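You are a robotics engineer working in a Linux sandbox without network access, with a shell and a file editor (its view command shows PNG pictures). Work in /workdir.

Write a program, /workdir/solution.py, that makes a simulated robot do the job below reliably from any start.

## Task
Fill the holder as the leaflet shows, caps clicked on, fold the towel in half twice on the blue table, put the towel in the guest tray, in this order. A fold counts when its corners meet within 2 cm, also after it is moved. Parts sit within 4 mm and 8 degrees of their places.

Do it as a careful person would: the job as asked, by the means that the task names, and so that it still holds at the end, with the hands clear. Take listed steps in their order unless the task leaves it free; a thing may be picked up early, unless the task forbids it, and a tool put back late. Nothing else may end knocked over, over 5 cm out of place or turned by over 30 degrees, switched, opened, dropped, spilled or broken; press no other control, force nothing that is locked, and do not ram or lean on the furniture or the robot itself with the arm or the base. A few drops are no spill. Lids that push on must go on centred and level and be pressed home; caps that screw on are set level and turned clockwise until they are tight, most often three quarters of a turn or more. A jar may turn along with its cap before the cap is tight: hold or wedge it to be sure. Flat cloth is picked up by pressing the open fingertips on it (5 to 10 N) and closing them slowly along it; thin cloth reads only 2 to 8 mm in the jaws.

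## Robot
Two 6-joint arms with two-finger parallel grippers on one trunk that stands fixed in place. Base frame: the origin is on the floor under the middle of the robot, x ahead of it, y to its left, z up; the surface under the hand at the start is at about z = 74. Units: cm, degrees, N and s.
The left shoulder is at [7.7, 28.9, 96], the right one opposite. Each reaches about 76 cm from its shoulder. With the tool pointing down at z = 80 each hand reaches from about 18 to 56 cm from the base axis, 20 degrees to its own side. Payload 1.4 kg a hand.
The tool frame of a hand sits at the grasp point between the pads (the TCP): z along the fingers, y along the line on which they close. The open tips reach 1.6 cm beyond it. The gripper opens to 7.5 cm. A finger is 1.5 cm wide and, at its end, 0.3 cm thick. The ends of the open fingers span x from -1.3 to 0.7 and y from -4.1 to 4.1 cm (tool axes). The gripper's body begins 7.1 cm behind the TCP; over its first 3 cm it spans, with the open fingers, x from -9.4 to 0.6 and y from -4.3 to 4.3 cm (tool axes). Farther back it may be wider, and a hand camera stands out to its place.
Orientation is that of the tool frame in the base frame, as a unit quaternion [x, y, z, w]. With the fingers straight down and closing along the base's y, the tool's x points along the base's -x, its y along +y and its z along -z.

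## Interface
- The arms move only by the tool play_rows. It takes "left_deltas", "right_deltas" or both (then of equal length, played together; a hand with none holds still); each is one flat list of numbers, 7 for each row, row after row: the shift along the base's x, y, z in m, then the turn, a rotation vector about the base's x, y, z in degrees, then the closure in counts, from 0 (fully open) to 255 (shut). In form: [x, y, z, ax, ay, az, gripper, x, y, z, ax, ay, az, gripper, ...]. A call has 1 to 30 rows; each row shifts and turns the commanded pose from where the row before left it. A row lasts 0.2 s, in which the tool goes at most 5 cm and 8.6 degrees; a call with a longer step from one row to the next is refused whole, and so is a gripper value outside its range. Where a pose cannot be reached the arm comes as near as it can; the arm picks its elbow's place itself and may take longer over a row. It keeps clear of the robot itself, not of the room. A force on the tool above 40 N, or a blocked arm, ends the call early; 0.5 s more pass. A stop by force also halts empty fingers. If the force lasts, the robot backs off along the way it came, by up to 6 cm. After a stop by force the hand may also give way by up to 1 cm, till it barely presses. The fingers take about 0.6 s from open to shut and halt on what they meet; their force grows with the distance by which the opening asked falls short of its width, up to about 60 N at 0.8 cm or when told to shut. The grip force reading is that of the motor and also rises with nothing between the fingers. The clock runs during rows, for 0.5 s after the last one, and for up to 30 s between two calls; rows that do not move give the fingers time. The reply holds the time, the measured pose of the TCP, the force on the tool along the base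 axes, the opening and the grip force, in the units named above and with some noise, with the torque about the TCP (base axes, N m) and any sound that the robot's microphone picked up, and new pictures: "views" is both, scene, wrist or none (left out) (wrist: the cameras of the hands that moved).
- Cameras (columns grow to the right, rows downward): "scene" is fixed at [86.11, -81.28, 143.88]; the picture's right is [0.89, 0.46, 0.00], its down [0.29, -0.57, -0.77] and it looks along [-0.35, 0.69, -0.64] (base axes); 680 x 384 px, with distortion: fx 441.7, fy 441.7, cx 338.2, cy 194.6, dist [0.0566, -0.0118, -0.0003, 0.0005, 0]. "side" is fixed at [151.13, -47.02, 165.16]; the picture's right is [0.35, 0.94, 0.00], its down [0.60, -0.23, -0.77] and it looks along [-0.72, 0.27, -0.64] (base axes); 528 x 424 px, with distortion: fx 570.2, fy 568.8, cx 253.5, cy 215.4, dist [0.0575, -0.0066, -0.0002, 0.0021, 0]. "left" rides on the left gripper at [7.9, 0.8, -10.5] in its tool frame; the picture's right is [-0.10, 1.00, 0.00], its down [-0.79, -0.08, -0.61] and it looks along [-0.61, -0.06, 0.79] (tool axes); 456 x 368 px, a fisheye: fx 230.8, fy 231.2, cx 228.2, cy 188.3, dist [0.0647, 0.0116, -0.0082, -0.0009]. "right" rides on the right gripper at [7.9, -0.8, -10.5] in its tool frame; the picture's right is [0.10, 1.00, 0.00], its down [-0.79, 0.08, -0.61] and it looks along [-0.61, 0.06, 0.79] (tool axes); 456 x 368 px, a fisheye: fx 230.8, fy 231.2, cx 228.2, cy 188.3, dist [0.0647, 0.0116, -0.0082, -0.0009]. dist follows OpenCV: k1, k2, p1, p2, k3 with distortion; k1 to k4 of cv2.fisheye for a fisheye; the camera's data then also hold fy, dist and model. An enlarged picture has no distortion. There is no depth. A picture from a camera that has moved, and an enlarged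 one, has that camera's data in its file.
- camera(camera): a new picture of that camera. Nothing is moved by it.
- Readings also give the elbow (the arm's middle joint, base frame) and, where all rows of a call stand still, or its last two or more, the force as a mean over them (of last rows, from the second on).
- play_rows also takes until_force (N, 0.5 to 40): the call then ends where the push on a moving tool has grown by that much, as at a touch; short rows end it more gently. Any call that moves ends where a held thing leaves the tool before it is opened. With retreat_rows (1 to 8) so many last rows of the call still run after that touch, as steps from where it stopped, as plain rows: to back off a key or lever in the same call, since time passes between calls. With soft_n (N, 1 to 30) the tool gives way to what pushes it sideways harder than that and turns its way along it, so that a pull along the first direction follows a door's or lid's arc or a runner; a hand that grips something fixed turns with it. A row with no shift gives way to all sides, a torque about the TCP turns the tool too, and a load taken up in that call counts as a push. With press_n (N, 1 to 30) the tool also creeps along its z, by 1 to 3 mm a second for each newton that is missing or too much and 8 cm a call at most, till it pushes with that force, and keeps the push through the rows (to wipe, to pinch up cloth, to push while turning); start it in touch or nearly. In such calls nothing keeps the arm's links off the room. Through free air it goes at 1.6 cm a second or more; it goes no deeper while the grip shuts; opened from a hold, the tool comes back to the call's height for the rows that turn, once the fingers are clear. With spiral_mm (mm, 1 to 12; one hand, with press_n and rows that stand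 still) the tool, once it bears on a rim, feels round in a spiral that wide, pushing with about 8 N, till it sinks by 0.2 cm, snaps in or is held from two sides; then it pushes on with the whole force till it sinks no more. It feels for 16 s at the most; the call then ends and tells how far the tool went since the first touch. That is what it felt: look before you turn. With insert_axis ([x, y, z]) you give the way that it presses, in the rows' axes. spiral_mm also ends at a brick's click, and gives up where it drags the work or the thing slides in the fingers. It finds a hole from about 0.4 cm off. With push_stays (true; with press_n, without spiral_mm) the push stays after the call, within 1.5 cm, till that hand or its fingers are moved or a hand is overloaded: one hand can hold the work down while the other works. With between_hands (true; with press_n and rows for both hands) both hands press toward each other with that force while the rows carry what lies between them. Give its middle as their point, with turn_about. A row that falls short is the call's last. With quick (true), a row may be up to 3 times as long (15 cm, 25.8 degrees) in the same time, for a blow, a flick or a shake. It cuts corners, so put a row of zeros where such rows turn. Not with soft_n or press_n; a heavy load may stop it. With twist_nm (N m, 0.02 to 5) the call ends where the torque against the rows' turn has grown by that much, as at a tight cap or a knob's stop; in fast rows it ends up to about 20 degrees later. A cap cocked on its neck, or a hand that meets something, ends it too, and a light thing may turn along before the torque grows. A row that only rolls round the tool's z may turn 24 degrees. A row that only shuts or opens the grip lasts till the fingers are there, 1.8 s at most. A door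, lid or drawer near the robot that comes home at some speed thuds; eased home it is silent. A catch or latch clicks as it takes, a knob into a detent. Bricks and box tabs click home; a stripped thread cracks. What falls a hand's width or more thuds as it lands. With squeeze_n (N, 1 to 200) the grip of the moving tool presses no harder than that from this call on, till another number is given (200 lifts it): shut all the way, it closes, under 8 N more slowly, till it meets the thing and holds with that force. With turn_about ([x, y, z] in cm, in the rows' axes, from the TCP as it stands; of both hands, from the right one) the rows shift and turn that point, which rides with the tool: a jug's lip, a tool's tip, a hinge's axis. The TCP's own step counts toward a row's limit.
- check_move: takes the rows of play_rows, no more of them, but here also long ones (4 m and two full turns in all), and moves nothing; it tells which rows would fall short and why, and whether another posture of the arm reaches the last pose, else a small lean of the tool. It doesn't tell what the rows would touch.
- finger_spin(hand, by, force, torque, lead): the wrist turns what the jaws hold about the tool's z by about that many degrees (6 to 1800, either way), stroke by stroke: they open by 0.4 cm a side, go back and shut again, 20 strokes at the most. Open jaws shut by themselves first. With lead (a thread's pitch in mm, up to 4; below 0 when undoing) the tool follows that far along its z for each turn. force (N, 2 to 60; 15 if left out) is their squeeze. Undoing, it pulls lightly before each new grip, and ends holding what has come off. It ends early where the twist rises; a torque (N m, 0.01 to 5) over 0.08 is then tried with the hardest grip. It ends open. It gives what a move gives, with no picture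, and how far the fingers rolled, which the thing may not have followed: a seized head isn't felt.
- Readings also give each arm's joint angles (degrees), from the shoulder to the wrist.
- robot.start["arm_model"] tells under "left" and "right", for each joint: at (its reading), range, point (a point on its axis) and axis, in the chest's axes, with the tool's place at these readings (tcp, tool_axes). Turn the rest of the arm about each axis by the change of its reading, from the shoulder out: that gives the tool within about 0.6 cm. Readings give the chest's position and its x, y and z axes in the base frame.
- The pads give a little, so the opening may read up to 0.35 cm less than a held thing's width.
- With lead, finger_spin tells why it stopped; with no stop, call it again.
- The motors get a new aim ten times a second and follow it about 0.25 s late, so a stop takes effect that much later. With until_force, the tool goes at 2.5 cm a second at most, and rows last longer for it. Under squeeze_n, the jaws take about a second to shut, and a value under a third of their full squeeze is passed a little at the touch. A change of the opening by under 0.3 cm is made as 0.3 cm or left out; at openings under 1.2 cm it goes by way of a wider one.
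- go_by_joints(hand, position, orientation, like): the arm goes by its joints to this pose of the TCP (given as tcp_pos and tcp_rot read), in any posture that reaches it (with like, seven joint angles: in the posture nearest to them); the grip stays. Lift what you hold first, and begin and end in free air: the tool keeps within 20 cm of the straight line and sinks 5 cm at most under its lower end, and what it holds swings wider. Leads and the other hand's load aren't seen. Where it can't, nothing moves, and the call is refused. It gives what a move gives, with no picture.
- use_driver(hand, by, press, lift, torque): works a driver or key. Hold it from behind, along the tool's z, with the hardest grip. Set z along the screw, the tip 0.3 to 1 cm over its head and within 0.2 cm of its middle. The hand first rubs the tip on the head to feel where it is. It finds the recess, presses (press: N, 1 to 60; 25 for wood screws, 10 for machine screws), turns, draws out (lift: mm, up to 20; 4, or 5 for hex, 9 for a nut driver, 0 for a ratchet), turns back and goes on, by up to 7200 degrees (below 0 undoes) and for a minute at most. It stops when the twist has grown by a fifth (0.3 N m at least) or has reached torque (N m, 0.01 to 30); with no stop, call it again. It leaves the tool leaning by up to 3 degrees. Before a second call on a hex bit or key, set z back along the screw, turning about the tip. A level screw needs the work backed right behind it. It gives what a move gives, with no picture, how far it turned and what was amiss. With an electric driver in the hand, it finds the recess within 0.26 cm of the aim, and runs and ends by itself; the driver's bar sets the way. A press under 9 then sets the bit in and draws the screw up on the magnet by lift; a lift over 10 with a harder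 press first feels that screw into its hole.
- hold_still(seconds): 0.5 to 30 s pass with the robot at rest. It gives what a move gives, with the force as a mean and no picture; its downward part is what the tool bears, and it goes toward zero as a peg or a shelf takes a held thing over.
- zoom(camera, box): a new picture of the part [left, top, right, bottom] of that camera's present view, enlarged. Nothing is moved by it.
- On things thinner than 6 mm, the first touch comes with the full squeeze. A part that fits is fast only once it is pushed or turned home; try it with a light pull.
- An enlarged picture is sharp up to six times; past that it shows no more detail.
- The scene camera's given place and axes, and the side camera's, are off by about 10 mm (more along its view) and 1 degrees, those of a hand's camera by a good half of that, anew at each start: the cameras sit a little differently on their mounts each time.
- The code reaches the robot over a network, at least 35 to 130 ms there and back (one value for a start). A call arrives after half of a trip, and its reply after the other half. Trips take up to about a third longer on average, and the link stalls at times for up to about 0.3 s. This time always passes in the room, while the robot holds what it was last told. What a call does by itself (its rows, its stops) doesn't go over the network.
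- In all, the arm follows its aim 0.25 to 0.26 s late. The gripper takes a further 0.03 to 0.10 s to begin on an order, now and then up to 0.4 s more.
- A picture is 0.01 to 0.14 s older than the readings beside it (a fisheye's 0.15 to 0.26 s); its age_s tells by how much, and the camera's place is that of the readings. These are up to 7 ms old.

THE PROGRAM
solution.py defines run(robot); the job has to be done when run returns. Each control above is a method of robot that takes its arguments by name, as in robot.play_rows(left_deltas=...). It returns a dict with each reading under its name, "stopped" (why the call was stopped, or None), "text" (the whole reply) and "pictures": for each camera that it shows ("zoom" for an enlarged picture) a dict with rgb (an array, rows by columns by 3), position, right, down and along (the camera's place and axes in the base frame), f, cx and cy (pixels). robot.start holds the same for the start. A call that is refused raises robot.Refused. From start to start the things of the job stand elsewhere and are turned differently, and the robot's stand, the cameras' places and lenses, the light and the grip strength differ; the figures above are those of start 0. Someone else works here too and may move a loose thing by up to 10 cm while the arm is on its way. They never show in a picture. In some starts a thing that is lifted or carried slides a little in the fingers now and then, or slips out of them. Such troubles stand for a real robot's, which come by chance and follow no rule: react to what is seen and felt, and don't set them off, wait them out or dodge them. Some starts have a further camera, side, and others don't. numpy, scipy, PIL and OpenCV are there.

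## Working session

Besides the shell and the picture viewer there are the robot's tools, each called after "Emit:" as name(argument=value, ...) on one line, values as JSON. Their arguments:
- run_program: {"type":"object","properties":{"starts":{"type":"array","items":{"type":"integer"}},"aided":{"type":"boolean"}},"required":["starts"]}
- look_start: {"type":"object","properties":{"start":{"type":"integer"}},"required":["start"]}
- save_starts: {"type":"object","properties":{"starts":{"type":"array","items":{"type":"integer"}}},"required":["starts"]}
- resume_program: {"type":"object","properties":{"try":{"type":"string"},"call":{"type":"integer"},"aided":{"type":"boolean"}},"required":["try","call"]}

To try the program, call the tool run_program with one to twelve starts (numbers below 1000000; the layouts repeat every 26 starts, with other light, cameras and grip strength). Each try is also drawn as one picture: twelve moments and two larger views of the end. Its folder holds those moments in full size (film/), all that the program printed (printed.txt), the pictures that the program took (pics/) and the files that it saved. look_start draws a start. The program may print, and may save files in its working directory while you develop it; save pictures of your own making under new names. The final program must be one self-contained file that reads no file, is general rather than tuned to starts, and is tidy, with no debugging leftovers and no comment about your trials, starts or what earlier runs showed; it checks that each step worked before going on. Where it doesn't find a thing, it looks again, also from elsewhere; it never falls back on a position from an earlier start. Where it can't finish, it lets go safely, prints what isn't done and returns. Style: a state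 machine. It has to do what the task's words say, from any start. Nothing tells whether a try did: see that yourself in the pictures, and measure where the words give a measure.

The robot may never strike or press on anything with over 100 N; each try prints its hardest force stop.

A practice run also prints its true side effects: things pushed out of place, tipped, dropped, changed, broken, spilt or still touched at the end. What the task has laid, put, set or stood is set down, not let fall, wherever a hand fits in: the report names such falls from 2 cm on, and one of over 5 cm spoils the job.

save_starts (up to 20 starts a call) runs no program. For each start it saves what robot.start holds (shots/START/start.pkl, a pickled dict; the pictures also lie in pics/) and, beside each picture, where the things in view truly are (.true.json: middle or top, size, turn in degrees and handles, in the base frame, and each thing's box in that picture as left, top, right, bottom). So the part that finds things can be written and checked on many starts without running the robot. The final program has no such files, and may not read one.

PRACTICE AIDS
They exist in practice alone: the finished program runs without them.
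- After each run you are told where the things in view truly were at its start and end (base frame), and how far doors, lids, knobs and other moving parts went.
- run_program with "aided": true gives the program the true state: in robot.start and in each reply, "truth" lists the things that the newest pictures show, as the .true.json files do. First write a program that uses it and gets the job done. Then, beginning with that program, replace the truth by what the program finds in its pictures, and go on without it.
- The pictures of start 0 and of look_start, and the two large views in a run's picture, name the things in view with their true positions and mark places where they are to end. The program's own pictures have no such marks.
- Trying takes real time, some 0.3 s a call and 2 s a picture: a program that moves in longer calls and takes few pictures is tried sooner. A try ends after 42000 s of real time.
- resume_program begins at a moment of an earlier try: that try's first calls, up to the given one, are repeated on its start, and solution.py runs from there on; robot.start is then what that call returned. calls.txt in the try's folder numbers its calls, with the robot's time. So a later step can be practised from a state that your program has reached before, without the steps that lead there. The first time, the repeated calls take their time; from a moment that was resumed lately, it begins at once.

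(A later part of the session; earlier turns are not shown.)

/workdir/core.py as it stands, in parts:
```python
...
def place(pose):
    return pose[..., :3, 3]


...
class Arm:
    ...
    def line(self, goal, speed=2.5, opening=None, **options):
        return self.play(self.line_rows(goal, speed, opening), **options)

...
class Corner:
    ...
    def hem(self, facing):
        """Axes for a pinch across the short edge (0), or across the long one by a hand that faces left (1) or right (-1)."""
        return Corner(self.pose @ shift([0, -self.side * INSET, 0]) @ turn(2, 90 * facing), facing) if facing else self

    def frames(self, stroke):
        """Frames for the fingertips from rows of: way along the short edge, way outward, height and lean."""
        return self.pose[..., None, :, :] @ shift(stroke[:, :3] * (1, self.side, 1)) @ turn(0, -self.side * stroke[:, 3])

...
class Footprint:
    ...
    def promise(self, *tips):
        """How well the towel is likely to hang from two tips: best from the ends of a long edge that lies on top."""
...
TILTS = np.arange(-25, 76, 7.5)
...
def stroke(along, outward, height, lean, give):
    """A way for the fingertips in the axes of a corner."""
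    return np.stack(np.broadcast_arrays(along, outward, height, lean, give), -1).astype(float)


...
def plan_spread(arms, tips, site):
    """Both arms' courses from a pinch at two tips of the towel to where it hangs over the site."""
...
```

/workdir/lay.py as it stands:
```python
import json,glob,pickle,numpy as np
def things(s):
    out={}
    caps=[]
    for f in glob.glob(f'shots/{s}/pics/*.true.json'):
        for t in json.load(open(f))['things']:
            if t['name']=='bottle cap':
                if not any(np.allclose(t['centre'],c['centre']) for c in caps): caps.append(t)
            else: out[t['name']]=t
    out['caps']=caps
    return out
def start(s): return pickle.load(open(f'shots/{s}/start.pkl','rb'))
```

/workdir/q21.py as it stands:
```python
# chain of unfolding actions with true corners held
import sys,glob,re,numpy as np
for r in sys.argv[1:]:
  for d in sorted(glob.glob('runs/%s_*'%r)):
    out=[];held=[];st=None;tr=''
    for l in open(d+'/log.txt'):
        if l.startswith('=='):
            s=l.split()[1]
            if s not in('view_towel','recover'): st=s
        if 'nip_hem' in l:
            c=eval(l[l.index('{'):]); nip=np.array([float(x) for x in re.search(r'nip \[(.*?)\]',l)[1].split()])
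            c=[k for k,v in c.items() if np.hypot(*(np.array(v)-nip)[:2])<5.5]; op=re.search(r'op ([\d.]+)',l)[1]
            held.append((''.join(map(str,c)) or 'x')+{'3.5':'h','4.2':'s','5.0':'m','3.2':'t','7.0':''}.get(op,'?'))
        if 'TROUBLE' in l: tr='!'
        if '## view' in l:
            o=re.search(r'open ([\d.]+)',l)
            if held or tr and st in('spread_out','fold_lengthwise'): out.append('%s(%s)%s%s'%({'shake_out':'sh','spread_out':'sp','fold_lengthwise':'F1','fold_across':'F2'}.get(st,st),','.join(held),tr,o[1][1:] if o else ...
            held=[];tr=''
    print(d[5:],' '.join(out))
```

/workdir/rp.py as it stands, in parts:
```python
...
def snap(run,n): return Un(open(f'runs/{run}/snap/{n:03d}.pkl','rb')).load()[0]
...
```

```bash
cd /workdir && ./lw 064_start170 373 433 200 | grep -v camera | cut -c1-190; echo; ./lw 064_start170 493 530 220 | grep -v camera
```

```text
  ## view area 645 views 4 -> fold_lengthwise [[65.6, -14.8, 74.3], [30.0, 1.9, 74.7], [35.4, 20.1, 76.5], [59.4, -6.7, 74.3]] open 0.63 d03,12 10.2 19.0 01,23 39.3 36.0 02,13 46.2 30.6
  ## tips [('c1:0.5', 0.97, 0.31, 1.0), ('c0:0.3', 0.82, 0.32, 1.0), ('c2:1.8', 0.6, 0.19, 0.8)]
== fold_lengthwise call 373 real 1208
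== spread_out call 373 real 1208
   TROUBLE the left arm has no free route
== recover call 373 real 1209
== view_towel call 373 real 1209
374 t594 park>travel 19  r [ 20.17 -49.7  100.53] F[ 1.5 -0.4  0.1] gap 7.5/0.1 
375 t598 look_at>travel 19  l [43.14  8.94 90.46] F[-2.   1.4 -0.4] gap 7.45/0.1 
377 t603 park>travel 19  l [19.87 49.08 99.57] F[0.3 0.6 0.9] gap 7.45/0.2 
378 t607 look_at>travel 19  r [ 44.63  -8.28 100.4 ] F[ 0.2 -0.1  0.2] gap 7.5/0.0 
380 t612 park>travel 19  r [ 20.29 -49.63 100.6 ] F[0.5 0.8 1.2] gap 7.5/0.0 
381 t616 look_at>travel 16  l [35.33 10.25 90.13] F[-1.   0.7  0.6] gap 7.45/0.0 
383 t620 park>travel 16  l [19.88 48.81 99.41] F[1.  0.  0.2] gap 7.45/0.1 
384 t624 look_at>travel 20  r [36.9  -2.92 91.13] F[-0.4 -0.4  0.9] gap 7.5/0.1 
  ## view area 643 views 4 -> fold_lengthwise [[65.6, -14.8, 74.3], [30.0, 1.9, 74.7], [35.4, 20.1, 76.5], [59.4, -6.7, 74.3]] open 0.63 d03,12 10.2 19.0 01,23 39.3 36.0 02,13 46.2 30.6
  ## tips [('c0:0.4', 0.76, 0.32, 1.0), ('c0:7.4', 0.62, 0.38, 0.2), ('c2:2.2', 0.49, 0.23, 0.0), ('c1:0.6', 0.97, 0.31, 1.0)]
== fold_lengthwise call 385 real 1238
== spread_out call 385 real 1238
386 t629 hover>travel 20  l [36.1  10.23 88.06] F[1.3 5.2 2. ] gap 3.43/0.0  left hand out of reach, approached as far as the arm can: row 18 (row 18: the arm would me
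387 t630 hover>travel>line 5  l [36.1  10.23 88.06] F[0.8 4.3 0.4] gap 3.43/0.1  left hand out of reach, approached as far as the arm can: row 1 (row 1: the arm would meet
389 t631 take_hold>hover>line 4  l [36.1  10.23 88.06] F[1.5 4.8 0.9] gap 3.43/0.0  left hand out of reach, approached as far as the arm can: row 1 (row 1: the arm would meet
390 t632 take_hold>hover>approach 4  l [36.1  10.23 88.06] F[1.2 4.  0.7] gap 3.43/0.0  left hand out of reach, approached as far as the arm can: row 3 (row 3: the arm would meet
   TROUBLE something holds the left arm back
== recover call 390 real 1246
== view_towel call 390 real 1246
391 t637 park>travel 20  r [ 20.39 -48.64  99.9 ] F[ 1.  -0.5  0.7] gap 7.5/0.0 
392 t638 park>travel>line 1  r [ 20.12 -49.63 100.06] F[-0.3  0.7 -0.7] gap 7.5/0.0 
393 t641 look_at>travel 12  l [42.94  8.53 90.39] F[-0.1 -0.3  0.2] gap 7.45/0.1 
395 t645 park>travel 19  l [19.83 48.53 99.55] F[-0.6  0.   0. ] gap 7.45/0.1 
396 t650 look_at>travel 19  r [ 44.79  -8.15 100.19] F[-0.5 -0.9 -0.8] gap 7.5/0.1 
398 t654 park>travel 19  r [ 20.28 -49.87 100.13] F[ 0.1  0.3 -0.3] gap 7.5/0.1 
399 t658 look_at>travel 17  l [34.29  7.47 90.08] F[-0.6  0.3 -1.1] gap 7.45/0.2 
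401 t662 park>travel 17  l [19.87 48.64 99.42] F[0.4 0.5 0.2] gap 7.45/0.1 
402 t667 look_at>travel 18  r [39.71 -5.41 90.81] F[ 0.5  0.1 -0.4] gap 7.5/0.1 
  ## view area 646 views 4 -> fold_lengthwise [[65.6, -14.8, 74.3], [30.0, 1.9, 74.7], [35.4, 20.1, 76.5], [59.4, -6.7, 74.3]] open 0.63 d03,12 10.2 19.0 01,23 39.3 36.0 02,13 46.2 30.6
  ## tips [('c1:0.3', 0.97, 0.3, 1.0), ('c0:0.3', 0.82, 0.32, 1.0), ('c0:6.9', 0.61, 0.41, 0.4), ('c2:1.7', 0.55, 0.2, 0.8)]
== fold_lengthwise call 403 real 1273
   TROUBLE the left arm has no free route
== recover call 403 real 1274
== view_towel call 403 real 1274
404 t672 park>travel 18  r [ 20.17 -49.69 100.13] F[ 0.9 -0.5  1.1] gap 7.5/0.0 
405 t676 look_at>travel 19  l [43.31  8.5  90.61] F[-3.4  0.7 -0.6] gap 7.45/0.0 
407 t681 park>travel 19  l [19.83 48.65 99.47] F[ 1.1 -0.5 -0.2] gap 7.45/0.1 
408 t685 look_at>travel 19  r [ 44.66  -8.36 100.11] F[ 1.5  0.9 -0.1] gap 7.5/0.0 
410 t690 park>travel 19  r [ 20.4  -49.69 100.14] F[ 0.  -0.3  0.2] gap 7.5/0.0 
411 t694 look_at>travel 16  l [35.41 10.12 90.06] F[-0.5  0.4  0.6] gap 7.45/0.0 
413 t698 park>travel 16  l [19.92 48.7  99.59] F[1.3 1.5 1.1] gap 7.45/0.0 
414 t702 look_at>travel 20  r [36.55 -2.83 90.57] F[ 1.3 -0.1  0.7] gap 7.5/0.1 
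  ## view area 640 views 4 -> fold_lengthwise [[65.6, -14.8, 74.3], [30.0, 1.9, 74.7], [35.4, 20.1, 76.5], [59.4, -6.7, 74.3]] open 0.63 d03,12 10.2 19.0 01,23 39.3 36.0 02,13 46.2 30.6
  ## tips [('c1:0.3', 0.97, 0.3, 1.0), ('c0:0.3', 0.78, 0.32, 1.0), ('c2:2.4', 0.46, 0.23, 0.0)]
== fold_lengthwise call 415 real 1301
== spread_out call 415 real 1301
416 t707 hover>travel 20  l [36.41  9.99 87.88] F[-0.1  5.8  1.7] gap 3.45/0.1  left hand out of reach, approached as far as the arm can: row 18 (row 18: the arm would me
417 t708 hover>travel>line 4  l [36.34  9.88 87.87] F[1.2 5.2 1.2] gap 3.45/0.0  left hand out of reach, approached as far as the arm can: row 1 (row 1: the arm would meet
419 t709 take_hold>hover>line 4  l [36.34  9.88 87.87] F[1.2 5.2 1.6] gap 3.45/0.0  left hand out of reach, approached as far as the arm can: row 1 (row 1: the arm would meet
420 t710 take_hold>hover>approach 4  l [36.34  9.88 87.87] F[1.2 4.5 1.1] gap 3.45/0.1  left hand out of reach, approached as far as the arm can: row 3 (row 3: the arm would meet
   TROUBLE something holds the left arm back
== recover call 420 real 1308
== view_towel call 420 real 1308
421 t715 park>travel 19  r [ 20.81 -48.07 100.15] F[0.8 0.3 0.3] gap 7.5/0.0 
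422 t716 park>travel>line 1  r [ 20.09 -49.54 100.16] F[-0.2  0.6 -0.2] gap 7.5/0.1 
423 t718 look_at>travel 8  l [43.13  8.47 90.4 ] F[ 1.4 -1.5 -0.2] gap 7.45/0.1 
425 t722 park>travel 19  l [19.66 48.73 99.33] F[-0.8 -0.5 -1.1] gap 7.45/0.1 
426 t727 look_at>travel 19  r [ 44.7   -8.36 100.04] F[1.4 1.3 0.5] gap 7.5/0.0 
428 t731 park>travel 19  r [ 20.14 -49.8  100.17] F[ 0.3  0.  -0.5] gap 7.5/0.1 
429 t735 look_at>travel 16  l [35.09  9.47 90.  ] F[ 1.2 -0.1 -0.6] gap 7.45/0.0 
431 t739 park>travel 16  l [19.84 48.76 99.38] F[0.5 0.4 0. ] gap 7.45/0.2 
432 t744 look_at>travel 20  r [36.17 -2.91 90.47] F[-2.1 -1.5 -0.6] gap 7.5/0.1 
  ## view area 642 views 4 -> fold_lengthwise [[65.6, -14.8, 74.3], [30.0, 1.9, 74.7], [35.4, 20.1, 76.5], [59.4, -6.7, 74.3]] open 0.63 d03,12 10.2 19.0 01,23 39.3 36.0 02,13 46.2 30.6
  ## tips [('c1:0.3', 0.96, 0.31, 1.0), ('c0:0.3', 0.77, 0.31, 1.0), ('c0:7.3', 0.58, 0.38, 0.4), ('c2:2.5', 0.45, 0.23, 0.8)]
== fold_lengthwise call 433 real 1336
== spread_out call 433 real 1336
== shake_out call 433 real 1336

  ## view area 435 views 2 -> fold_lengthwise [[68.1, -11.8, 75.4], [37.4, 7.1, 74.7], [34.5, 22.1, 75.4], [49.8, -7.1, 74.3]] open 0.42 d03,12 18.9 15.3 01,23 36.1 33.0 02,13 47.7 18.9
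  ## tips [('c2:1.0', 0.56, 0.22, 0.1), ('c1:0.6', 0.98, 0.32, 1.0), ('c3:0.5', 0.93, 0.32, 1.0), ('c0:1.9', 0.73, 0.25, 1.0), ('c2:7.4', 0.59, 0.38, 0.6)]
== fold_lengthwise call 493 real 1645
== spread_out call 493 real 1645
494 t884 hover>travel 12  l [38.28 21.08 85.12] F[-0.5 -0.3  1. ] gap 4.99/0.1 
496 t886 take_hold>hover>line 4  l [35.87 21.97 79.11] F[-0.4  0.2  0.1] gap 4.99/0.0 
497 t887 take_hold>hover>approach 4  l [35.95 21.85 76.97] F[-0.3  0.3  0.5] gap 4.99/0.0 
498 t889 hover>travel 9  r [66.79 -9.12 86.46] F[ 1.7  0.6 -0.1] gap 4.99/0.1 
500 t891 take_hold>hover>line 4  r [ 67.47 -11.51  80.36] F[-1.9 -0.3  1. ] gap 4.99/0.0 
501 t892 take_hold>hover>approach 4  r [ 67.57 -11.54  78.28] F[1.1 1.1 0.7] gap 4.99/0.0 
502 t894 spread_out>take_hold>take_hold 6 {'squeeze_n': 200} l [35.92 21.94 75.64] F[-0.2  0.3  8.2] gap 4.99/0.0 r [ 67.32 -11.55  75.93] F[ 0.8 -0.2  6.3] gap 4.99/0.1 
503 t896 spread_out>take_hold>take_hold 9  l [35.06 22.21 75.47] F[-1.3  0.7  0.4] gap 0.25/59.4 r [ 67.68 -12.24  75.89] F[0.3 0.4 0.1] gap 0.0/40.4 stopped in row 8 (left hand): the force on the tool passed its limit a
504 t897 spread_out>take_hold>take_hold 1  l [34.61 22.2  75.46] F[ 0.7  0.3 -0.2] gap 0.25/59.6 r [ 67.48 -12.25  75.75] F[-0.2  0.3  0.2] gap 0.0/40.0 
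505 t898 take_hold>take_hold>grip 1  r [ 67.44 -11.85  76.  ] F[ 0.  -0.5 -0.1] gap 1.5/0.1 
506 t900 hover>rise>line 5  r [ 66.75 -11.93  84.02] F[-2.5 -0.4 -0.7] gap 1.5/0.1 
507 t901 hover>travel 2  r [66.58 -9.23 86.  ] F[ 2.6  0.8 -0.5] gap 4.99/0.1 
508 t902 take_hold>hover>line 4  r [ 67.11 -10.49  80.6 ] F[ 2.   1.1 -0.4] gap 4.99/0.0 
509 t904 take_hold>hover>approach 4  r [ 67.16 -10.48  78.62] F[-3.2 -0.1  0.2] gap 4.99/0.1 
510 t906 spread_out>take_hold>take_hold 6 {'squeeze_n': 200} r [ 67.12 -10.83  76.05] F[-3.8 -0.5 10.8] gap 4.97/0.0 
511 t908 spread_out>take_hold>take_hold 9  r [ 67.11 -11.46  75.49] F[-3.7 -4.5 10.5] gap 0.0/40.3 
512 t909 take_hold>take_hold>grip 1  r [ 66.97 -10.82  75.84] F[-4.5 -3.9  8.4] gap 1.47/0.0 
513 t911 hover>rise>line 8  r [ 67.06 -11.01  84.71] F[-1.4 -0.3 -0.1] gap 1.5/0.0 
514 t912 hover>travel 2  r [66.65 -8.99 85.94] F[-0.8 -0.9 -0.4] gap 4.99/0.1 
515 t914 take_hold>hover>line 4  r [67.05 -9.69 80.28] F[ 3.2  0.6 -1. ] gap 4.99/0.0 
516 t915 take_hold>hover>approach 4  r [66.9  -9.78 78.22] F[-2.2 -1.4  1. ] gap 4.99/0.0 
517 t917 spread_out>take_hold>take_hold 6 {'squeeze_n': 200} r [66.98 -9.93 75.65] F[-3.1 -1.1  6.4] gap 4.99/0.1 
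518 t919 spread_out>take_hold>take_hold 9  r [ 67.04 -10.54  75.49] F[-4.3 -4.6  8.6] gap 0.0/45.4 
519 t920 take_hold>take_hold>grip 1  r [66.9  -9.82 75.72] F[-3.7 -2.8  9.1] gap 1.5/0.0 
   TROUBLE the fingers have missed the towel
== recover call 519 real 1736
520 t921 put_down>sweep>sweep 1  l [34.29 22.36 75.44] F[0.7 0.1 1.1] gap 0.25/59.3 
521 t923 put_down>release>release 6  l [34.56 22.28 75.63] F[ 1.1 -0.4  1.3] gap 4.21/0.1 
522 t926 release>rise>line 9  l [33.35 22.64 85.13] F[-0.2 -0.1  0. ] gap 4.23/0.1 
  ## released [[65.8, -9.8, 75.8], [36.0, 7.5, 74.7], [33.0, 22.9, 75.7], [49.0, -6.1, 74.3]] open 0.42 d03,12 17.2 15.7 01,23 34.5 33.1 02,13 46.3 18.8
      release 
523 t928 recover>rise>line 8  r [67.02 -9.79 84.66] F[ 2.4 -0.3 -1.2] gap 1.5/0.2 
== view_towel call 523 real 1755
524 t929 park>rise>line 1  r [67.24 -9.69 85.22] F[-4.1 -0.9 -0.2] gap 1.5/0.0 
525 t935 park>travel 26  r [ 20.55 -49.54 100.85] F[1.1 0.6 1.1] gap 1.5/0.1 
526 t937 look_at>travel 6  l [44.7  12.57 90.71] F[-2.3  0.8 -0.6] gap 7.5/0.0 
528 t941 park>travel 16  l [20.06 49.05 99.98] F[ 0.8 -0.6 -0.9] gap 7.5/0.1 
529 t945 look_at>travel 21  r [ 47.15  -4.76 100.9 ] F[-2.6 -1.2 -1.8] gap 7.5/0.0 
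530 t946 look_at>travel>line 1  r [47.14 -4.84 99.67] F[2.6 1.2 0.6] gap 7.5/0.1 
```

```bash
cd /workdir && sed -i "s/c=eval(l\[l.index('{'):\])/c=eval(l[l.index('{'):]) if '{' in l else {}/" q21.py && python q21.py 062 064; ./lw 064_start170 536 650 220 | grep -E "take_hold>take_hold [69]|##|TROUBLE|==" | cut -c1-230
```

```text
062_start150 sh(0m).51 sp(2s,0s).54 sp(1h,0h).82 F1(2h,3h).87 F1(1h,0h).52 fold sh(0123,0123,012?)!.26 sh(012s).38 sp(xs,xh).56 sp(xh,xs).53
062_start151 sh(0s).36 sp(1m,0h).83 F1(2h,3h).52 fold sh(0123,12,0123,0123,123?).6 sp(3s,xm).5
062_start152 sh(0s).48 sp(0h,2m).46 sp(0m,1h).63 sp(3h,2h).74 F1(0h,1h).7 F1(3h,2h).69 F1()!.69 sh(3s).67 sp(xh,1h).62 F1(3h,2h).52 fold
062_start153 sh(3s).46 sp(xh,3s).59 sp(xs,0h).66 sp(12m,3h).69 F1(1h,0h).45 sp(1h,3h).35 sh(03s).55 sp(12h,0h).79 F1(2h,3h).51 fold cycles(0123,0123)!.27 stow
062_start156 sh(xs).44 sp(03h,xs).65 sp(0h,12m).62 sp(3h,2h).6 F1(0h,1h).51 fold sh(0123,0123,0123,013?).45
062_start157 sh(0s).41 sp(2h,0m).56 sp(12m,3h).74 F1(1h,0h).52 fold sh(0123,0123,012?).4 sp(0m,2m).44 sp(xm,1h)!.43 sh(0s).48 sp(2s,0m).35
062_start158 sh(3s).59 sp(1s,xm).54 sp(xh,3m).54 sp(1s,0h).48 sp(12h,3h).42 sp(xh,xh).45 sh(12s).39 sp(1h,xm)!.35 sp(12h,xh).37 sp(xh,3m).4
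062_start161 sh(0s).49 sp(12h,0m).47 sp(xm,0m).75 F1(2h,3h).52 fold sh(0123,0123,0123,123?).47 sp(xm,1m).48 sp(3m,2h).39 sp(3m,1h).39
062_start162 sh(0s).52 sp(2m,0s).61 sp(2m,3h).0 F1(1h,0h).52 fold sh(0123,0123,012,012?).54 sp(0s,2m).54 sp(0m,1h).44
062_start163 sh(2s).47 sp(3h,2s).72 F1()!.72 F1()!.72 F1()!.72 sp(0h,1h).68 F1(3h,2h)!.7 F1(3h,2h).52 fold stow
062_start165 
062_start167 sh(0s).47 sp(12s,xm).45 sp(1h,0h).66 F1(2h,03h).53 fold sh(12,123?).64 sp(3s,1m).48 sp(0s,1h).5 sp(xs,2h).42 sp(3m,2s).41
064_start168 sh(xm).49 F1(1h,0h).52 fold stow
064_start170 sh(0m).54 sp(12m,0m).63 sp()!.63 sp()!.63 F1()!.63 sp()!.63 sh(0t).53 sp(2m,0m).42 sp()!.42 sp()!.42 sp()!.41 sp()!.42 sh(0m).49 sp(2m,xh).8 F1(1h,0h).52 fold stow
064_start173 sh(0s).41 sp(12s,0m).39 sp(xh,0m).52 sp(2s,3h).65 F1(12h,0h).52 fold stow sh(xt).5 sp(xs,xs).51 F1(03h,12h).52 fold stow
064_start175 sh(0s).4 sp(2h,0m).48 sp(12h,03s).44 sp(xm,0m).71 F1(2h,3h).52 fold stow sh(0123t).48 sp(03h,12h).61 sp(3h,12m).0 F1(0h,1h).52 fold stow
064_start178 sh(0s).49 sp(0m,2m).5 sp(0m,1h).69 F1(3h,2h).52 fold stow sh(0123t).5 sp(1h,0h).0 F1(2h,3h).52 fold stow
064_start180 inspect(0s).27 sh(1m).56 sp(1h,0h).0 F1(2h,3h).52 fold stow sh(0123t).46 sp(3h,1m).35 sh(1t).54 sp(1m,0h).0 sp(2h,3h).0 F1(1h,0h).52 fold stow
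064_start184 sh(3s).57 sp(3m,xs).74 F1(0h,1h).51 fold stow sh(xt).38 sp(xh,xm).39 sp(2h,03h).0 F1(1h,0h).52 fold stow
064_start185 sh(0s).5 sp(2s,xm).49 sp(1h,0h).0 F1(2h,3h).5 fold stow
064_start186 sh(xs).55 F1(3h,2h).52 fold stow sh(xt).38 sp(2s,xm)!.37 sh(2t).4 sp(xh,2m).4 sp()!.41 sh(xs).52 F1()!.52 F1()!.52 F1()!.52 sp(2h,03m)!.37 sp(12h,xm).37 sh(2t).42 sp(0m,2h).42 sp(0m,2m).4 sh(xs).43
064_start189 sh(0s).44 sp(2h,0h).75 F1(2h,3h).52 fold stow
064_start190 sh(0s).51 sp(0m,2s).47 sh(2t).54 sp(xm,0s).37 sp(2m,0m).45 sh(xm).52 sp(xm,0s).39
064_start191 sh(xs).33 sp(03s,xm).43 sp(0h,xm).53 sp(3h,xm).76 F1(0h,1h).52 fold stow sh(0123t).6 sp(2s,3h).66 F1(12h,0h).51 fold stow
  ## view area 416 views 4 -> fold_lengthwise [[65.6, -10.8, 75.5], [36.0, 7.5, 74.7], [33.0, 22.9, 75.7], [49.0, -6.1, 74.3]] open 0.42 d03,12 17.3 15.7 01,23 34.8 33.1 02,13 46.9 18.8
  ## tips [('c1:0.4', 0.98, 0.31, 1.0), ('c3:0.6', 0.88, 0.32, 1.0), ('c0:0.8', 0.71, 0.25, 1.0), ('c0:5.9', 0.69, 0.37, 0.9), ('c2:7.1', 0.5, 0.38, 0.4), ('c2:0.6', 0.55, 0.24, 0.4)]
== fold_lengthwise call 536 real 1775
== spread_out call 536 real 1775
545 t971 spread_out>take_hold>take_hold 6 {'squeeze_n': 200} l [33.83 21.99 75.67] F[ 0.  -0.2  7.8] gap 4.99/0.0 r [ 65.02 -10.03  76.21] F[-3.1 -1.   7.8] gap 4.99/0.1 
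546 t978 spread_out>take_hold>take_hold 9  l [34.53 21.67 75.06] F[-2.8  1.7 10.6] gap 0.64/9.1 r [ 65.11 -10.5   75.47] F[-1.8 -3.7  7. ] gap 0.0/42.9 
552 t987 spread_out>take_hold>take_hold 6 {'squeeze_n': 200} r [64.72 -9.27 75.91] F[-1.6  0.2  7.5] gap 4.99/0.0 
553 t990 spread_out>take_hold>take_hold 9  r [ 64.88 -10.01  75.52] F[-1.8 -5.8  7.6] gap 0.0/45.0 
559 t998 spread_out>take_hold>take_hold 6 {'squeeze_n': 200} r [64.58 -8.74 76.06] F[-2.5  0.   6.5] gap 4.99/0.0 
560 t1001 spread_out>take_hold>take_hold 9  r [64.65 -9.4  75.53] F[-0.7 -4.6  9.3] gap 0.0/41.9 
   TROUBLE the fingers have missed the towel
== recover call 561 real 1915
  ## released [[64.0, -7.1, 76.0], [33.8, 8.1, 74.7], [31.9, 24.6, 74.4], [47.7, -4.8, 74.3]] open 0.41 d03,12 16.5 16.6 01,23 33.8 33.4 02,13 45.1 19.0
== view_towel call 565 real 1952
  ## view area 412 views 4 -> fold_lengthwise [[64.7, -8.5, 75.5], [33.8, 8.1, 74.7], [31.9, 24.6, 74.4], [47.7, -4.8, 74.3]] open 0.42 d03,12 17.4 16.6 01,23 35.1 33.4 02,13 46.6 19.0
  ## tips [('c1:0.5', 0.96, 0.32, 1.0), ('c3:0.6', 0.88, 0.32, 1.0), ('c0:0.9', 0.72, 0.24, 1.0), ('c0:6.4', 0.7, 0.36, 0.9), ('c2:7.4', 0.49, 0.38, 0.6), ('c2:0.6', 0.55, 0.24, 0.2)]
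== fold_lengthwise call 577 real 1974
== spread_out call 577 real 1974
586 t1050 spread_out>take_hold>take_hold 6 {'squeeze_n': 200} l [32.39 23.45 75.63] F[-0.7  0.   8.4] gap 4.97/0.1 r [64.21 -7.29 75.76] F[-0.5 -1.1  6.8] gap 4.99/0.0 
587 t1052 spread_out>take_hold>take_hold 9  l [31.05 24.22 75.54] F[ 0.  -0.8  1. ] gap 1.63/0.1 r [64.9  -7.55 76.22] F[ 0.7 -0.8 -0.9] gap 1.59/0.1 stopped in row 7 (left hand): the force on the tool passed its limit a
594 t1067 spread_out>take_hold>take_hold 6 {'squeeze_n': 200} r [63.87 -7.27 76.28] F[-3.2 -1.1  7.4] gap 4.99/0.1 
595 t1069 spread_out>take_hold>take_hold 9  r [64.03 -7.9  75.55] F[-1.8 -5.3  8.9] gap 0.0/44.1 
601 t1078 spread_out>take_hold>take_hold 6 {'squeeze_n': 200} r [63.44 -6.3  75.9 ] F[-3.1 -0.9  6.5] gap 4.99/0.0 
602 t1081 spread_out>take_hold>take_hold 9  r [63.61 -7.02 75.53] F[-1.4 -4.   7.1] gap 0.0/43.6 
   TROUBLE the fingers have missed the towel
== recover call 603 real 2144
  ## released [[62.2, -6.3, 75.8], [32.2, 9.0, 74.7], [29.8, 25.5, 74.6], [46.4, -3.9, 74.3]] open 0.41 d03,12 16.0 16.7 01,23 33.7 33.8 02,13 45.4 19.2
== view_towel call 608 real 2200
  ## view area 399 views 4 -> fold_lengthwise [[62.1, -7.7, 75.5], [32.2, 9.0, 74.7], [29.8, 25.5, 74.6], [46.4, -3.9, 74.3]] open 0.41 d03,12 16.2 16.7 01,23 34.2 33.8 02,13 46.3 19.2
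  ## tips [('c1:0.5', 0.96, 0.32, 1.0), ('c3:0.6', 0.9, 0.33, 1.0), ('c0:0.9', 0.77, 0.22, 0.6), ('c0:6.4', 0.65, 0.35, 0.9), ('c2:7.1', 0.54, 0.37, 0.6), ('c2:0.5', 0.52, 0.25, 0.1)]
== fold_lengthwise call 619 real 2215
== spread_out call 619 real 2215
628 t1128 spread_out>take_hold>take_hold 6 {'squeeze_n': 200} l [30.17 24.45 75.63] F[-0.2  0.8 12. ] gap 4.99/0.2 r [61.6  -7.05 76.24] F[ 0.1 -1.1  9. ] gap 4.99/0.0 
629 t1130 spread_out>take_hold>take_hold 9  l [29.21 25.04 75.59] F[-0.4 -0.2  0.9] gap 1.36/1.0 r [62.17 -7.67 76.21] F[1.8 1.3 0.6] gap 1.56/0.0 stopped in row 7 (left hand): the force on the tool passed its limit at 4
636 t1140 spread_out>take_hold>take_hold 6 {'squeeze_n': 200} r [61.26 -6.05 75.8 ] F[-0.7  0.1  7.7] gap 4.99/0.0 
637 t1142 spread_out>take_hold>take_hold 9  r [61.02 -5.83 75.67] F[ 0.7 -1.3  3.8] gap 0.0/40.2 
643 t1151 spread_out>take_hold>take_hold 6 {'squeeze_n': 200} r [60.99 -5.76 76.4 ] F[-0.1 -0.5  8.9] gap 4.99/0.0 
644 t1154 spread_out>take_hold>take_hold 9  r [61.19 -6.52 75.61] F[-1.3 -5.1  9.8] gap 0.0/41.5 
   TROUBLE the fingers have missed the towel
== recover call 645 real 2367
  ## released [[60.0, -6.4, 75.4], [30.0, 10.1, 74.7], [28.0, 26.7, 74.8], [44.4, -2.4, 74.3]] open 0.42 d03,12 16.1 16.7 01,23 34.2 33.4 02,13 46.0 19.1
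== view_towel call 649 real 2383
```

```bash
cd /workdir && cat > q22.py <<'E'
from rp import *
run,n=sys.argv[1],int(sys.argv[2]); job=snap(run,n); f=job.towel
for p in sorted(combinations(job.tips,2),key=lambda p:-f.promise(*p))[:1]:
    cs=plan_spread(job.arms,p,job.spread_site[0])
    im=cv2.imread(f'runs/{run}/t{n:03d}.png'); im=cv2.resize(im,None,fx=3,fy=3); c=f.middle; k=.16/3
    px=lambda p:(int((28-p[1]+c[1])/k),int((28-p[0]+c[0])/k))
    for co in cs:
        g=co.grip; a,b=place(co.hem.frames(stroke(g.along,[-g.hem,g.clear],0,0,0))); cv2.line(im,px(a),px(b),(0,0,255),2); cv2.circle(im,px(a),5,(0,0,0),-1)
        print(co.arm.hand,g.opening,co.cost,TILTS[co.costs.argmin()],a,b)
    cv2.imwrite('v/a.png',im)
E
python q22.py 064_start170 536
```

```text
Traceback (most recent call last):
  File "/workdir/q22.py", line 7, in <module>
    for co in cs:
              ^^
TypeError: 'NoneType' object is not iterable
```

View /workdir/v/a.png

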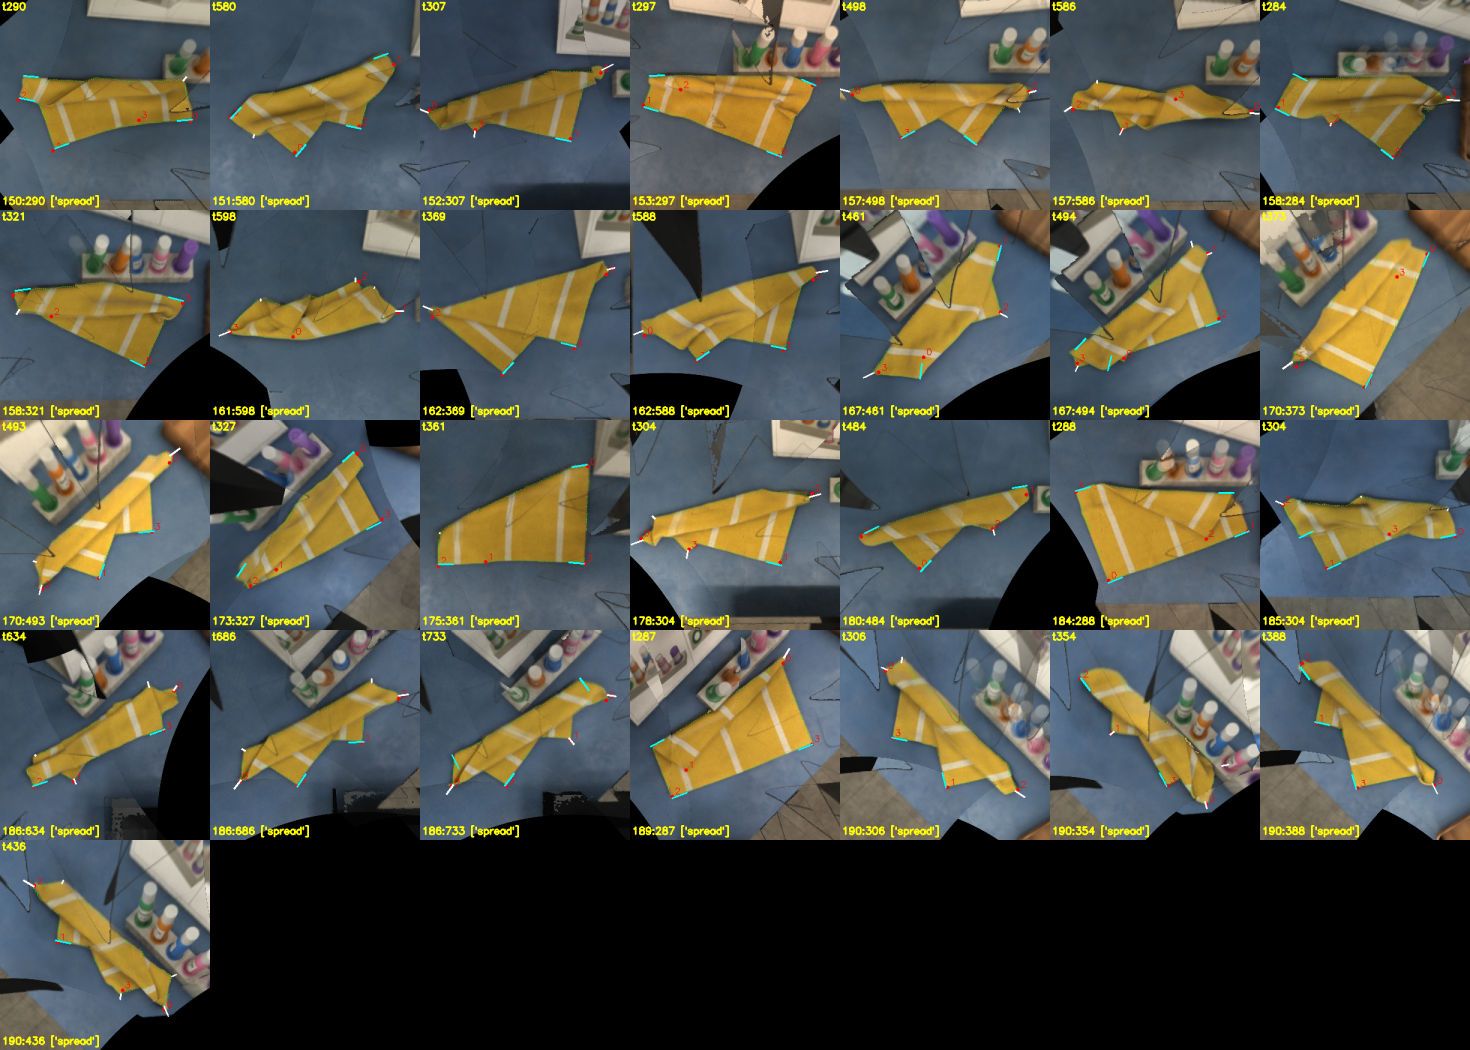

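```bash
cd /workdir && for d in runs/064_*; do grep -B1 "passed its limit" $d/log.txt | grep -v '^--' | sed "s/^/${d: -3} /" | cut -c1-200; done; echo; for d in runs/064_*; do grep -E "take_stack>take_hold>take_hold|op 7.0" $d/log.txt | sed "s/^/${d: -3} /; s/take_stack>take_hold>take_hold//" | cut -c1-250; done
```

```text
168 352 t569 take_stack>take_hold>take_hold 6 {'squeeze_n': 200} r [33.7  -6.96 76.92] F[0.3 2.  4.6] gap 6.94/0.1 
168 353 t572 take_stack>take_hold>take_hold 16  r [33.49 -7.88 77.05] F[-1.   0.1  1.5] gap 2.65/1.2 stopped in row 11 (right hand): the force on the tool passed its limit at 4
170 459 t809 spread_out>take_hold>take_hold 6 {'squeeze_n': 200} l [30.   15.93 75.66] F[-1.1 -0.4  9.8] gap 4.95/0.0 r [ 61.51 -13.49  75.91] F[-1.5  0.   7.8] gap 4.99/0.0 
170 460 t811 spread_out>take_hold>take_hold 9  l [28.66 16.92 75.62] F[-0.6  0.5  1.2] gap 1.36/0.2 r [ 62.46 -14.33  75.97] F[ 1.2 -1.8  3.2] gap 1.54/0.4 stopped in row 7 (left hand): the force on t
170 502 t894 spread_out>take_hold>take_hold 6 {'squeeze_n': 200} l [35.92 21.94 75.64] F[-0.2  0.3  8.2] gap 4.99/0.0 r [ 67.32 -11.55  75.93] F[ 0.8 -0.2  6.3] gap 4.99/0.1 
170 503 t896 spread_out>take_hold>take_hold 9  l [35.06 22.21 75.47] F[-1.3  0.7  0.4] gap 0.25/59.4 r [ 67.68 -12.24  75.89] F[0.3 0.4 0.1] gap 0.0/40.4 stopped in row 8 (left hand): the force on the
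170 586 t1050 spread_out>take_hold>take_hold 6 {'squeeze_n': 200} l [32.39 23.45 75.63] F[-0.7  0.   8.4] gap 4.97/0.1 r [64.21 -7.29 75.76] F[-0.5 -1.1  6.8] gap 4.99/0.0 
170 587 t1052 spread_out>take_hold>take_hold 9  l [31.05 24.22 75.54] F[ 0.  -0.8  1. ] gap 1.63/0.1 r [64.9  -7.55 76.22] F[ 0.7 -0.8 -0.9] gap 1.59/0.1 stopped in row 7 (left hand): the force on the
170 628 t1128 spread_out>take_hold>take_hold 6 {'squeeze_n': 200} l [30.17 24.45 75.63] F[-0.2  0.8 12. ] gap 4.99/0.2 r [61.6  -7.05 76.24] F[ 0.1 -1.1  9. ] gap 4.99/0.0 
170 629 t1130 spread_out>take_hold>take_hold 9  l [29.21 25.04 75.59] F[-0.4 -0.2  0.9] gap 1.36/1.0 r [62.17 -7.67 76.21] F[1.8 1.3 0.6] gap 1.56/0.0 stopped in row 7 (left hand): the force on the to
170 682 t1240 spread_out>take_hold>take_hold 6 {'squeeze_n': 200} l [23.64 16.88 75.63] F[-0.1  6.1 19.3] gap 4.97/0.0 r [56.44  4.95 75.82] F[0.8 0.1 6.5] gap 3.5/0.1 
170 683 t1241 spread_out>take_hold>take_hold 9  l [22.08 17.11 75.67] F[0.  0.2 0.4] gap 2.62/0.1 r [56.76  5.2  75.9 ] F[-0.8 -0.7  2.7] gap 1.45/1.0 stopped in row 6 (left hand): the force on the to
175 412 t707 fold_across>take_hold>take_hold 6 {'squeeze_n': 200} l [33.9  22.94 75.98] F[-2.1 -0.4  8.4] gap 4.98/0.0 
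175 413 t709 fold_across>take_hold>take_hold 9  l [34.21 22.87 76.07] F[0.1 1.2 1.2] gap 0.75/36.9 stopped in row 8 (left hand): the force on the tool passed its limit at 40 
175 442 t749 take_stack>take_hold>take_hold 6 {'squeeze_n': 200} r [ 34.95 -12.61  76.19] F[-1.1 -0.5 10.7] gap 6.96/0.0 
175 443 t751 take_stack>take_hold>take_hold 16  r [ 35.12 -12.74  76.23] F[-0.1  0.1  1. ] gap 2.64/1.7 stopped in row 11 (right hand): the force on the tool passed its limit at 4
175 630 t1099 take_stack>take_hold>take_hold 6 {'squeeze_n': 200} r [ 33.93 -12.3   76.19] F[-0.8  1.   8.3] gap 6.96/0.1 
175 631 t1101 take_stack>take_hold>take_hold 16  r [ 33.96 -12.53  76.15] F[ 0.1 -0.2  0.7] gap 3.84/0.0 stopped in row 8 (right hand): the force on the tool passed its limit at 40
178 413 t719 take_stack>take_hold>take_hold 6 {'squeeze_n': 200} r [29.6  -8.79 76.37] F[-1.   0.2  8. ] gap 6.93/0.1 
178 414 t721 take_stack>take_hold>take_hold 16  r [29.61 -9.4  76.26] F[ 0.2 -0.5  1.6] gap 2.94/1.9 stopped in row 10 (right hand): the force on the tool passed its limit at 4
186 461 t739 spread_out>take_hold>take_hold 6 {'squeeze_n': 200} l [20.66 62.63 76.24] F[1.2 1.5 8.6] gap 4.98/0.2 r [41.88 24.67 76.3 ] F[-1.1 -1.5  6. ] gap 5.0/0.1 
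186 462 t741 spread_out>take_hold>take_hold 9  l [21.02 62.47 76.37] F[0.6 1.4 0.5] gap 0.66/7.7 r [42.58 24.5  75.94] F[0.5 1.3 2.8] gap 0.59/0.3 stopped in row 8 (right hand): the force on the tool 
189 362 t537 take_stack>take_hold>take_hold 6 {'squeeze_n': 200} r [49.24  4.71 76.37] F[-2.9 -1.9 10. ] gap 6.94/0.0 
189 363 t539 take_stack>take_hold>take_hold 16  r [50.05  4.8  76.94] F[ 1.  -0.5 -0.3] gap 2.67/1.3 stopped in row 11 (right hand): the force on the tool passed its limit at 4

168 352 t569  6 {'squeeze_n': 200} r [33.7  -6.96 76.92] F[0.3 2.  4.6] gap 6.94/0.1 
168 353 t572  16  r [33.49 -7.88 77.05] F[-1.   0.1  1.5] gap 2.65/1.2 stopped in row 11 (right hand): the force on the tool passed its limit at 4
168 354 t573  1  r [33.74 -7.51 77.23] F[-0.9 -2.6  6.1] gap 0.98/49.6 
168       nip_hem ## op 7.0 right calls 7 gap 0.98 49.6 stray [-0.   0.3] nip [ 5.1 -1.9  0.6] tilt 12 side -1 {0: [2.2, 0.2, 1.6], 1: [1.5, -0.4, 2.2], 2: [1.0, -1.7, 4.6], 3: [2.7, 0.1, 0.8]}
170 786 t1417  6 {'squeeze_n': 200} r [44.55 -4.37 76.33] F[-4.6 -1.5 13.1] gap 6.92/0.1 
170 787 t1421  16  r [44.47 -2.59 76.3 ] F[-0.5 -3.6 11.9] gap 0.9/59.5 
170       nip_hem ## op 7.0 right calls 6 gap 0.9 59.5 stray [-0.2  0.2] nip [ 5.7 -4.   0.8] tilt 37 side -1 {0: [3.0, -3.2, 1.5], 1: [3.3, -3.1, 2.2], 2: [3.0, -2.7, 4.3], 3: [3.3, -3.2, 0.8]}
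173 437 t737  6 {'squeeze_n': 200} r [ 50.32 -14.45  76.73] F[-2.8  0.1 10.6] gap 6.97/0.1 
173 438 t741  16  r [ 49.92 -13.14  76.68] F[ 0.5 -3.  11.5] gap 1.12/50.1 
173       nip_hem ## op 7.0 right calls 6 gap 1.12 50.1 stray [-0.1  0.3] nip [ 5.5 -3.7  0.6] tilt 37 side -1 {0: [3.2, -2.0, 1.5], 1: [3.3, -1.9, 2.4], 2: [3.3, -1.6, 4.4], 3: [2.9, -2.2, 0.7]}
173 594 t1066  6 {'squeeze_n': 200} r [ 50.14 -14.9   76.74] F[-1.6  0.1  9.2] gap 6.97/0.1 
173 595 t1069  16  r [ 49.76 -13.67  76.63] F[ 0.8 -1.6  9.5] gap 1.12/50.9 
173       nip_hem ## op 7.0 right calls 6 gap 1.12 50.9 stray [-0.1  0.2] nip [ 5.5 -3.7  0.5] tilt 37 side -1 {0: [3.2, -2.2, 4.1], 1: [3.8, -2.0, 0.5], 2: [2.9, -1.2, 2.6], 3: [4.2, -2.0, 2.1]}
175 442 t749  6 {'squeeze_n': 200} r [ 34.95 -12.61  76.19] F[-1.1 -0.5 10.7] gap 6.96/0.0 
175 443 t751  16  r [ 35.12 -12.74  76.23] F[-0.1  0.1  1. ] gap 2.64/1.7 stopped in row 11 (right hand): the force on the tool passed its limit at 4
175 444 t752  1  r [ 35.25 -12.51  76.43] F[ 0.  -0.4  3.6] gap 1.11/50.2 
175       nip_hem ## op 7.0 right calls 7 gap 1.11 50.2 stray [0.1 0.2] nip [ 5.5 -2.5  1. ] tilt 14 side -1 {0: [3.1, -0.2, 0.3], 1: [2.0, -1.6, 5.2], 2: [2.3, 0.0, 2.1], 3: [3.9, -0.4, 1.0]}
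175 630 t1099  6 {'squeeze_n': 200} r [ 33.93 -12.3   76.19] F[-0.8  1.   8.3] gap 6.96/0.1 
175 631 t1101  16  r [ 33.96 -12.53  76.15] F[ 0.1 -0.2  0.7] gap 3.84/0.0 stopped in row 8 (right hand): the force on the tool passed its limit at 40
175 632 t1102  1  r [ 34.38 -12.09  76.58] F[-0.2 -0.2  4.3] gap 1.17/49.6 
175       nip_hem ## op 7.0 right calls 7 gap 1.17 49.6 stray [0.  0.2] nip [ 5.5 -2.5  1.2] tilt 14 side -1 {0: [2.5, -0.9, 3.1], 1: [2.0, -1.1, 2.3], 2: [2.1, -1.0, 1.3], 3: [2.4, -2.6, 5.2]}
178 413 t719  6 {'squeeze_n': 200} r [29.6  -8.79 76.37] F[-1.   0.2  8. ] gap 6.93/0.1 
178 414 t721  16  r [29.61 -9.4  76.26] F[ 0.2 -0.5  1.6] gap 2.94/1.9 stopped in row 10 (right hand): the force on the tool passed its limit at 4
178 415 t723  1  r [30.03 -8.66 76.7 ] F[-0.2  0.3  4.2] gap 1.13/51.0 
178       nip_hem ## op 7.0 right calls 7 gap 1.13 51.0 stray [-0.   0.1] nip [ 5.4 -2.7  1.1] tilt 5 side -1 {0: [2.6, -2.0, 5.2], 1: [3.5, 0.4, 1.4], 2: [2.8, 0.6, 2.3], 3: [3.4, 0.1, 2.9]}
178 569 t1004  6 {'squeeze_n': 200} r [29.42 -8.91 76.37] F[0.1 1.  7.4] gap 6.94/0.1 
178 570 t1008  16  r [29.28 -6.83 76.1 ] F[ 0.  -3.2 13. ] gap 1.19/50.8 
178       nip_hem ## op 7.0 right calls 6 gap 1.19 50.8 stray [-0.   0.1] nip [ 4.8 -4.7  0.5] tilt 4 side -1 {0: [2.4, -1.9, 1.0], 1: [3.2, -3.9, 5.3], 2: [3.4, -2.2, 2.2], 3: [2.6, -1.6, 1.4]}
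180 407 t693  6 {'squeeze_n': 200} r [29.4  -8.67 76.9 ] F[-0.3  1.9  7.2] gap 6.97/0.1 
180 408 t697  16  r [28.95 -7.13 77.02] F[ 0.  -4.6 14.6] gap 0.99/51.9 
180       nip_hem ## op 7.0 right calls 6 gap 0.99 51.9 stray [-0.1  0.1] nip [ 4.5 -4.3  0.3] tilt -4 side -1 {0: [2.6, -2.3, 1.9], 1: [2.0, -3.2, 5.3], 2: [2.4, -0.8, 2.3], 3: [3.0, -1.3, 1.8]}
180 643 t1176  6 {'squeeze_n': 200} r [27.38 -7.86 76.8 ] F[-0.9  1.2  8.4] gap 6.97/0.1 
180 644 t1181  16  r [26.51 -6.32 76.73] F[ 1.1 -2.7 11.8] gap 1.15/54.9 
180       nip_hem ## op 7.0 right calls 6 gap 1.15 54.9 stray [0.2 0. ] nip [ 4.3 -4.4  0.3] tilt -12 side -1 {0: [2.1, -1.9, 1.3], 1: [1.6, -1.4, 2.8], 2: [1.4, -4.1, 5.6], 3: [2.0, -1.8, 0.4]}
184 363 t561  6 {'squeeze_n': 200} l [36.89 10.49 76.38] F[-1.1  2.1  8.1] gap 6.92/0.0 
184 364 t565  16  l [38.01 11.71 76.26] F[-1.1 -1.5 10.7] gap 1.15/51.2 
184       nip_hem ## op 7.0 left calls 6 gap 1.15 51.2 stray [0.1 0. ] nip [ 6.2 -3.8  0.6] tilt 15 side -1 {0: [2.9, -1.0, 3.1], 1: [3.1, -1.0, 1.7], 2: [3.3, -1.3, 0.9], 3: [3.3, -3.0, 5.3]}
184 554 t941  6 {'squeeze_n': 200} l [33.26 11.65 76.39] F[-0.5  1.1  9.1] gap 6.96/0.0 
184 555 t945  16  l [34.64 12.67 76.21] F[-0.7 -2.2 10.9] gap 1.15/50.8 
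184       nip_hem ## op 7.0 left calls 6 gap 1.15 50.8 stray [0.  0.1] nip [ 6.5 -3.6  0.7] tilt 15 side -1 {0: [3.0, -1.9, 1.6], 1: [2.7, -0.9, 2.7], 2: [2.4, -2.7, 4.9], 3: [2.5, -1.9, 0.8]}
185 412 t716  6 {'squeeze_n': 200} r [ 39.9  -11.89  76.44] F[ 0.3  0.4 10.4] gap 6.97/0.0 
185 413 t721  16  r [ 40.06 -10.29  76.4 ] F[-1.2 -4.1 12.4] gap 1.1/55.1 
185       nip_hem ## op 7.0 right calls 6 gap 1.1 55.1 stray [-0.1  0. ] nip [ 5.1 -4.3  0.6] tilt 5 side -1 {0: [1.7, -2.2, 1.1], 1: [1.8, -3.4, 5.1], 2: [2.3, -2.1, 2.8], 3: [1.3, -1.8, 2.0]}
186 315 t444  6 {'squeeze_n': 200} l [31.9  24.73 76.54] F[-2.  -0.5 12.9] gap 6.95/0.1 
186 316 t448  16  l [31.93 25.81 76.31] F[-0.4 -3.1 14.4] gap 1.12/49.9 
186       nip_hem ## op 7.0 left calls 6 gap 1.12 49.9 stray [-0.1  0.1] nip [ 5.5 -3.5  0.5] tilt 29 side -1 {0: [1.8, -3.3, 3.8], 1: [2.9, -2.1, 0.4], 2: [2.7, -1.3, 2.0], 3: [2.6, -2.4, 4.3]}
189 362 t537  6 {'squeeze_n': 200} r [49.24  4.71 76.37] F[-2.9 -1.9 10. ] gap 6.94/0.0 
189 363 t539  16  r [50.05  4.8  76.94] F[ 1.  -0.5 -0.3] gap 2.67/1.3 stopped in row 11 (right hand): the force on the tool passed its limit at 4
189 364 t541  1  r [49.93  5.02 77.06] F[0.9 0.9 0.8] gap 1.13/57.9 
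189       nip_hem ## op 7.0 right calls 7 gap 1.13 57.9 stray [-0.1  0.1] nip [ 5.7 -2.4  1.6] tilt 44 side -1 {0: [3.8, -0.8, 0.7], 1: [3.7, -1.3, 5.3], 2: [3.9, -1.6, 3.7], 3: [3.1, -1.4, 2.3]}
191 445 t749  6 {'squeeze_n': 200} r [41.04 -8.48 76.37] F[-0.2  1.9 11.3] gap 6.98/0.0 
191 446 t753  16  r [41.89 -6.41 76.02] F[-0.9 -3.7 12.3] gap 1.14/56.2 
191       nip_hem ## op 7.0 right calls 6 gap 1.14 56.2 stray [-0.1 -0. ] nip [ 5.8 -4.8  0.7] tilt 14 side -1 {0: [3.4, -3.3, 2.2], 1: [2.4, -2.9, 1.7], 2: [2.6, -3.2, 0.7], 3: [3.5, -3.6, 4.8]}
191 599 t1024  6 {'squeeze_n': 200} r [40.27 -6.35 76.4 ] F[-0.8  0.8  9.4] gap 6.96/0.1 
191 600 t1028  16  r [40.6  -4.51 76.12] F[-0.6 -4.1 13.3] gap 1.08/53.9 
191       nip_hem ## op 7.0 right calls 6 gap 1.08 53.9 stray [-0. -0.] nip [ 5.2 -4.5  0.5] tilt 13 side -1 {0: [2.2, -2.6, 1.3], 1: [2.4, -1.8, 2.0], 2: [1.5, -3.4, 4.9], 3: [2.0, -3.1, 0.5]}
```

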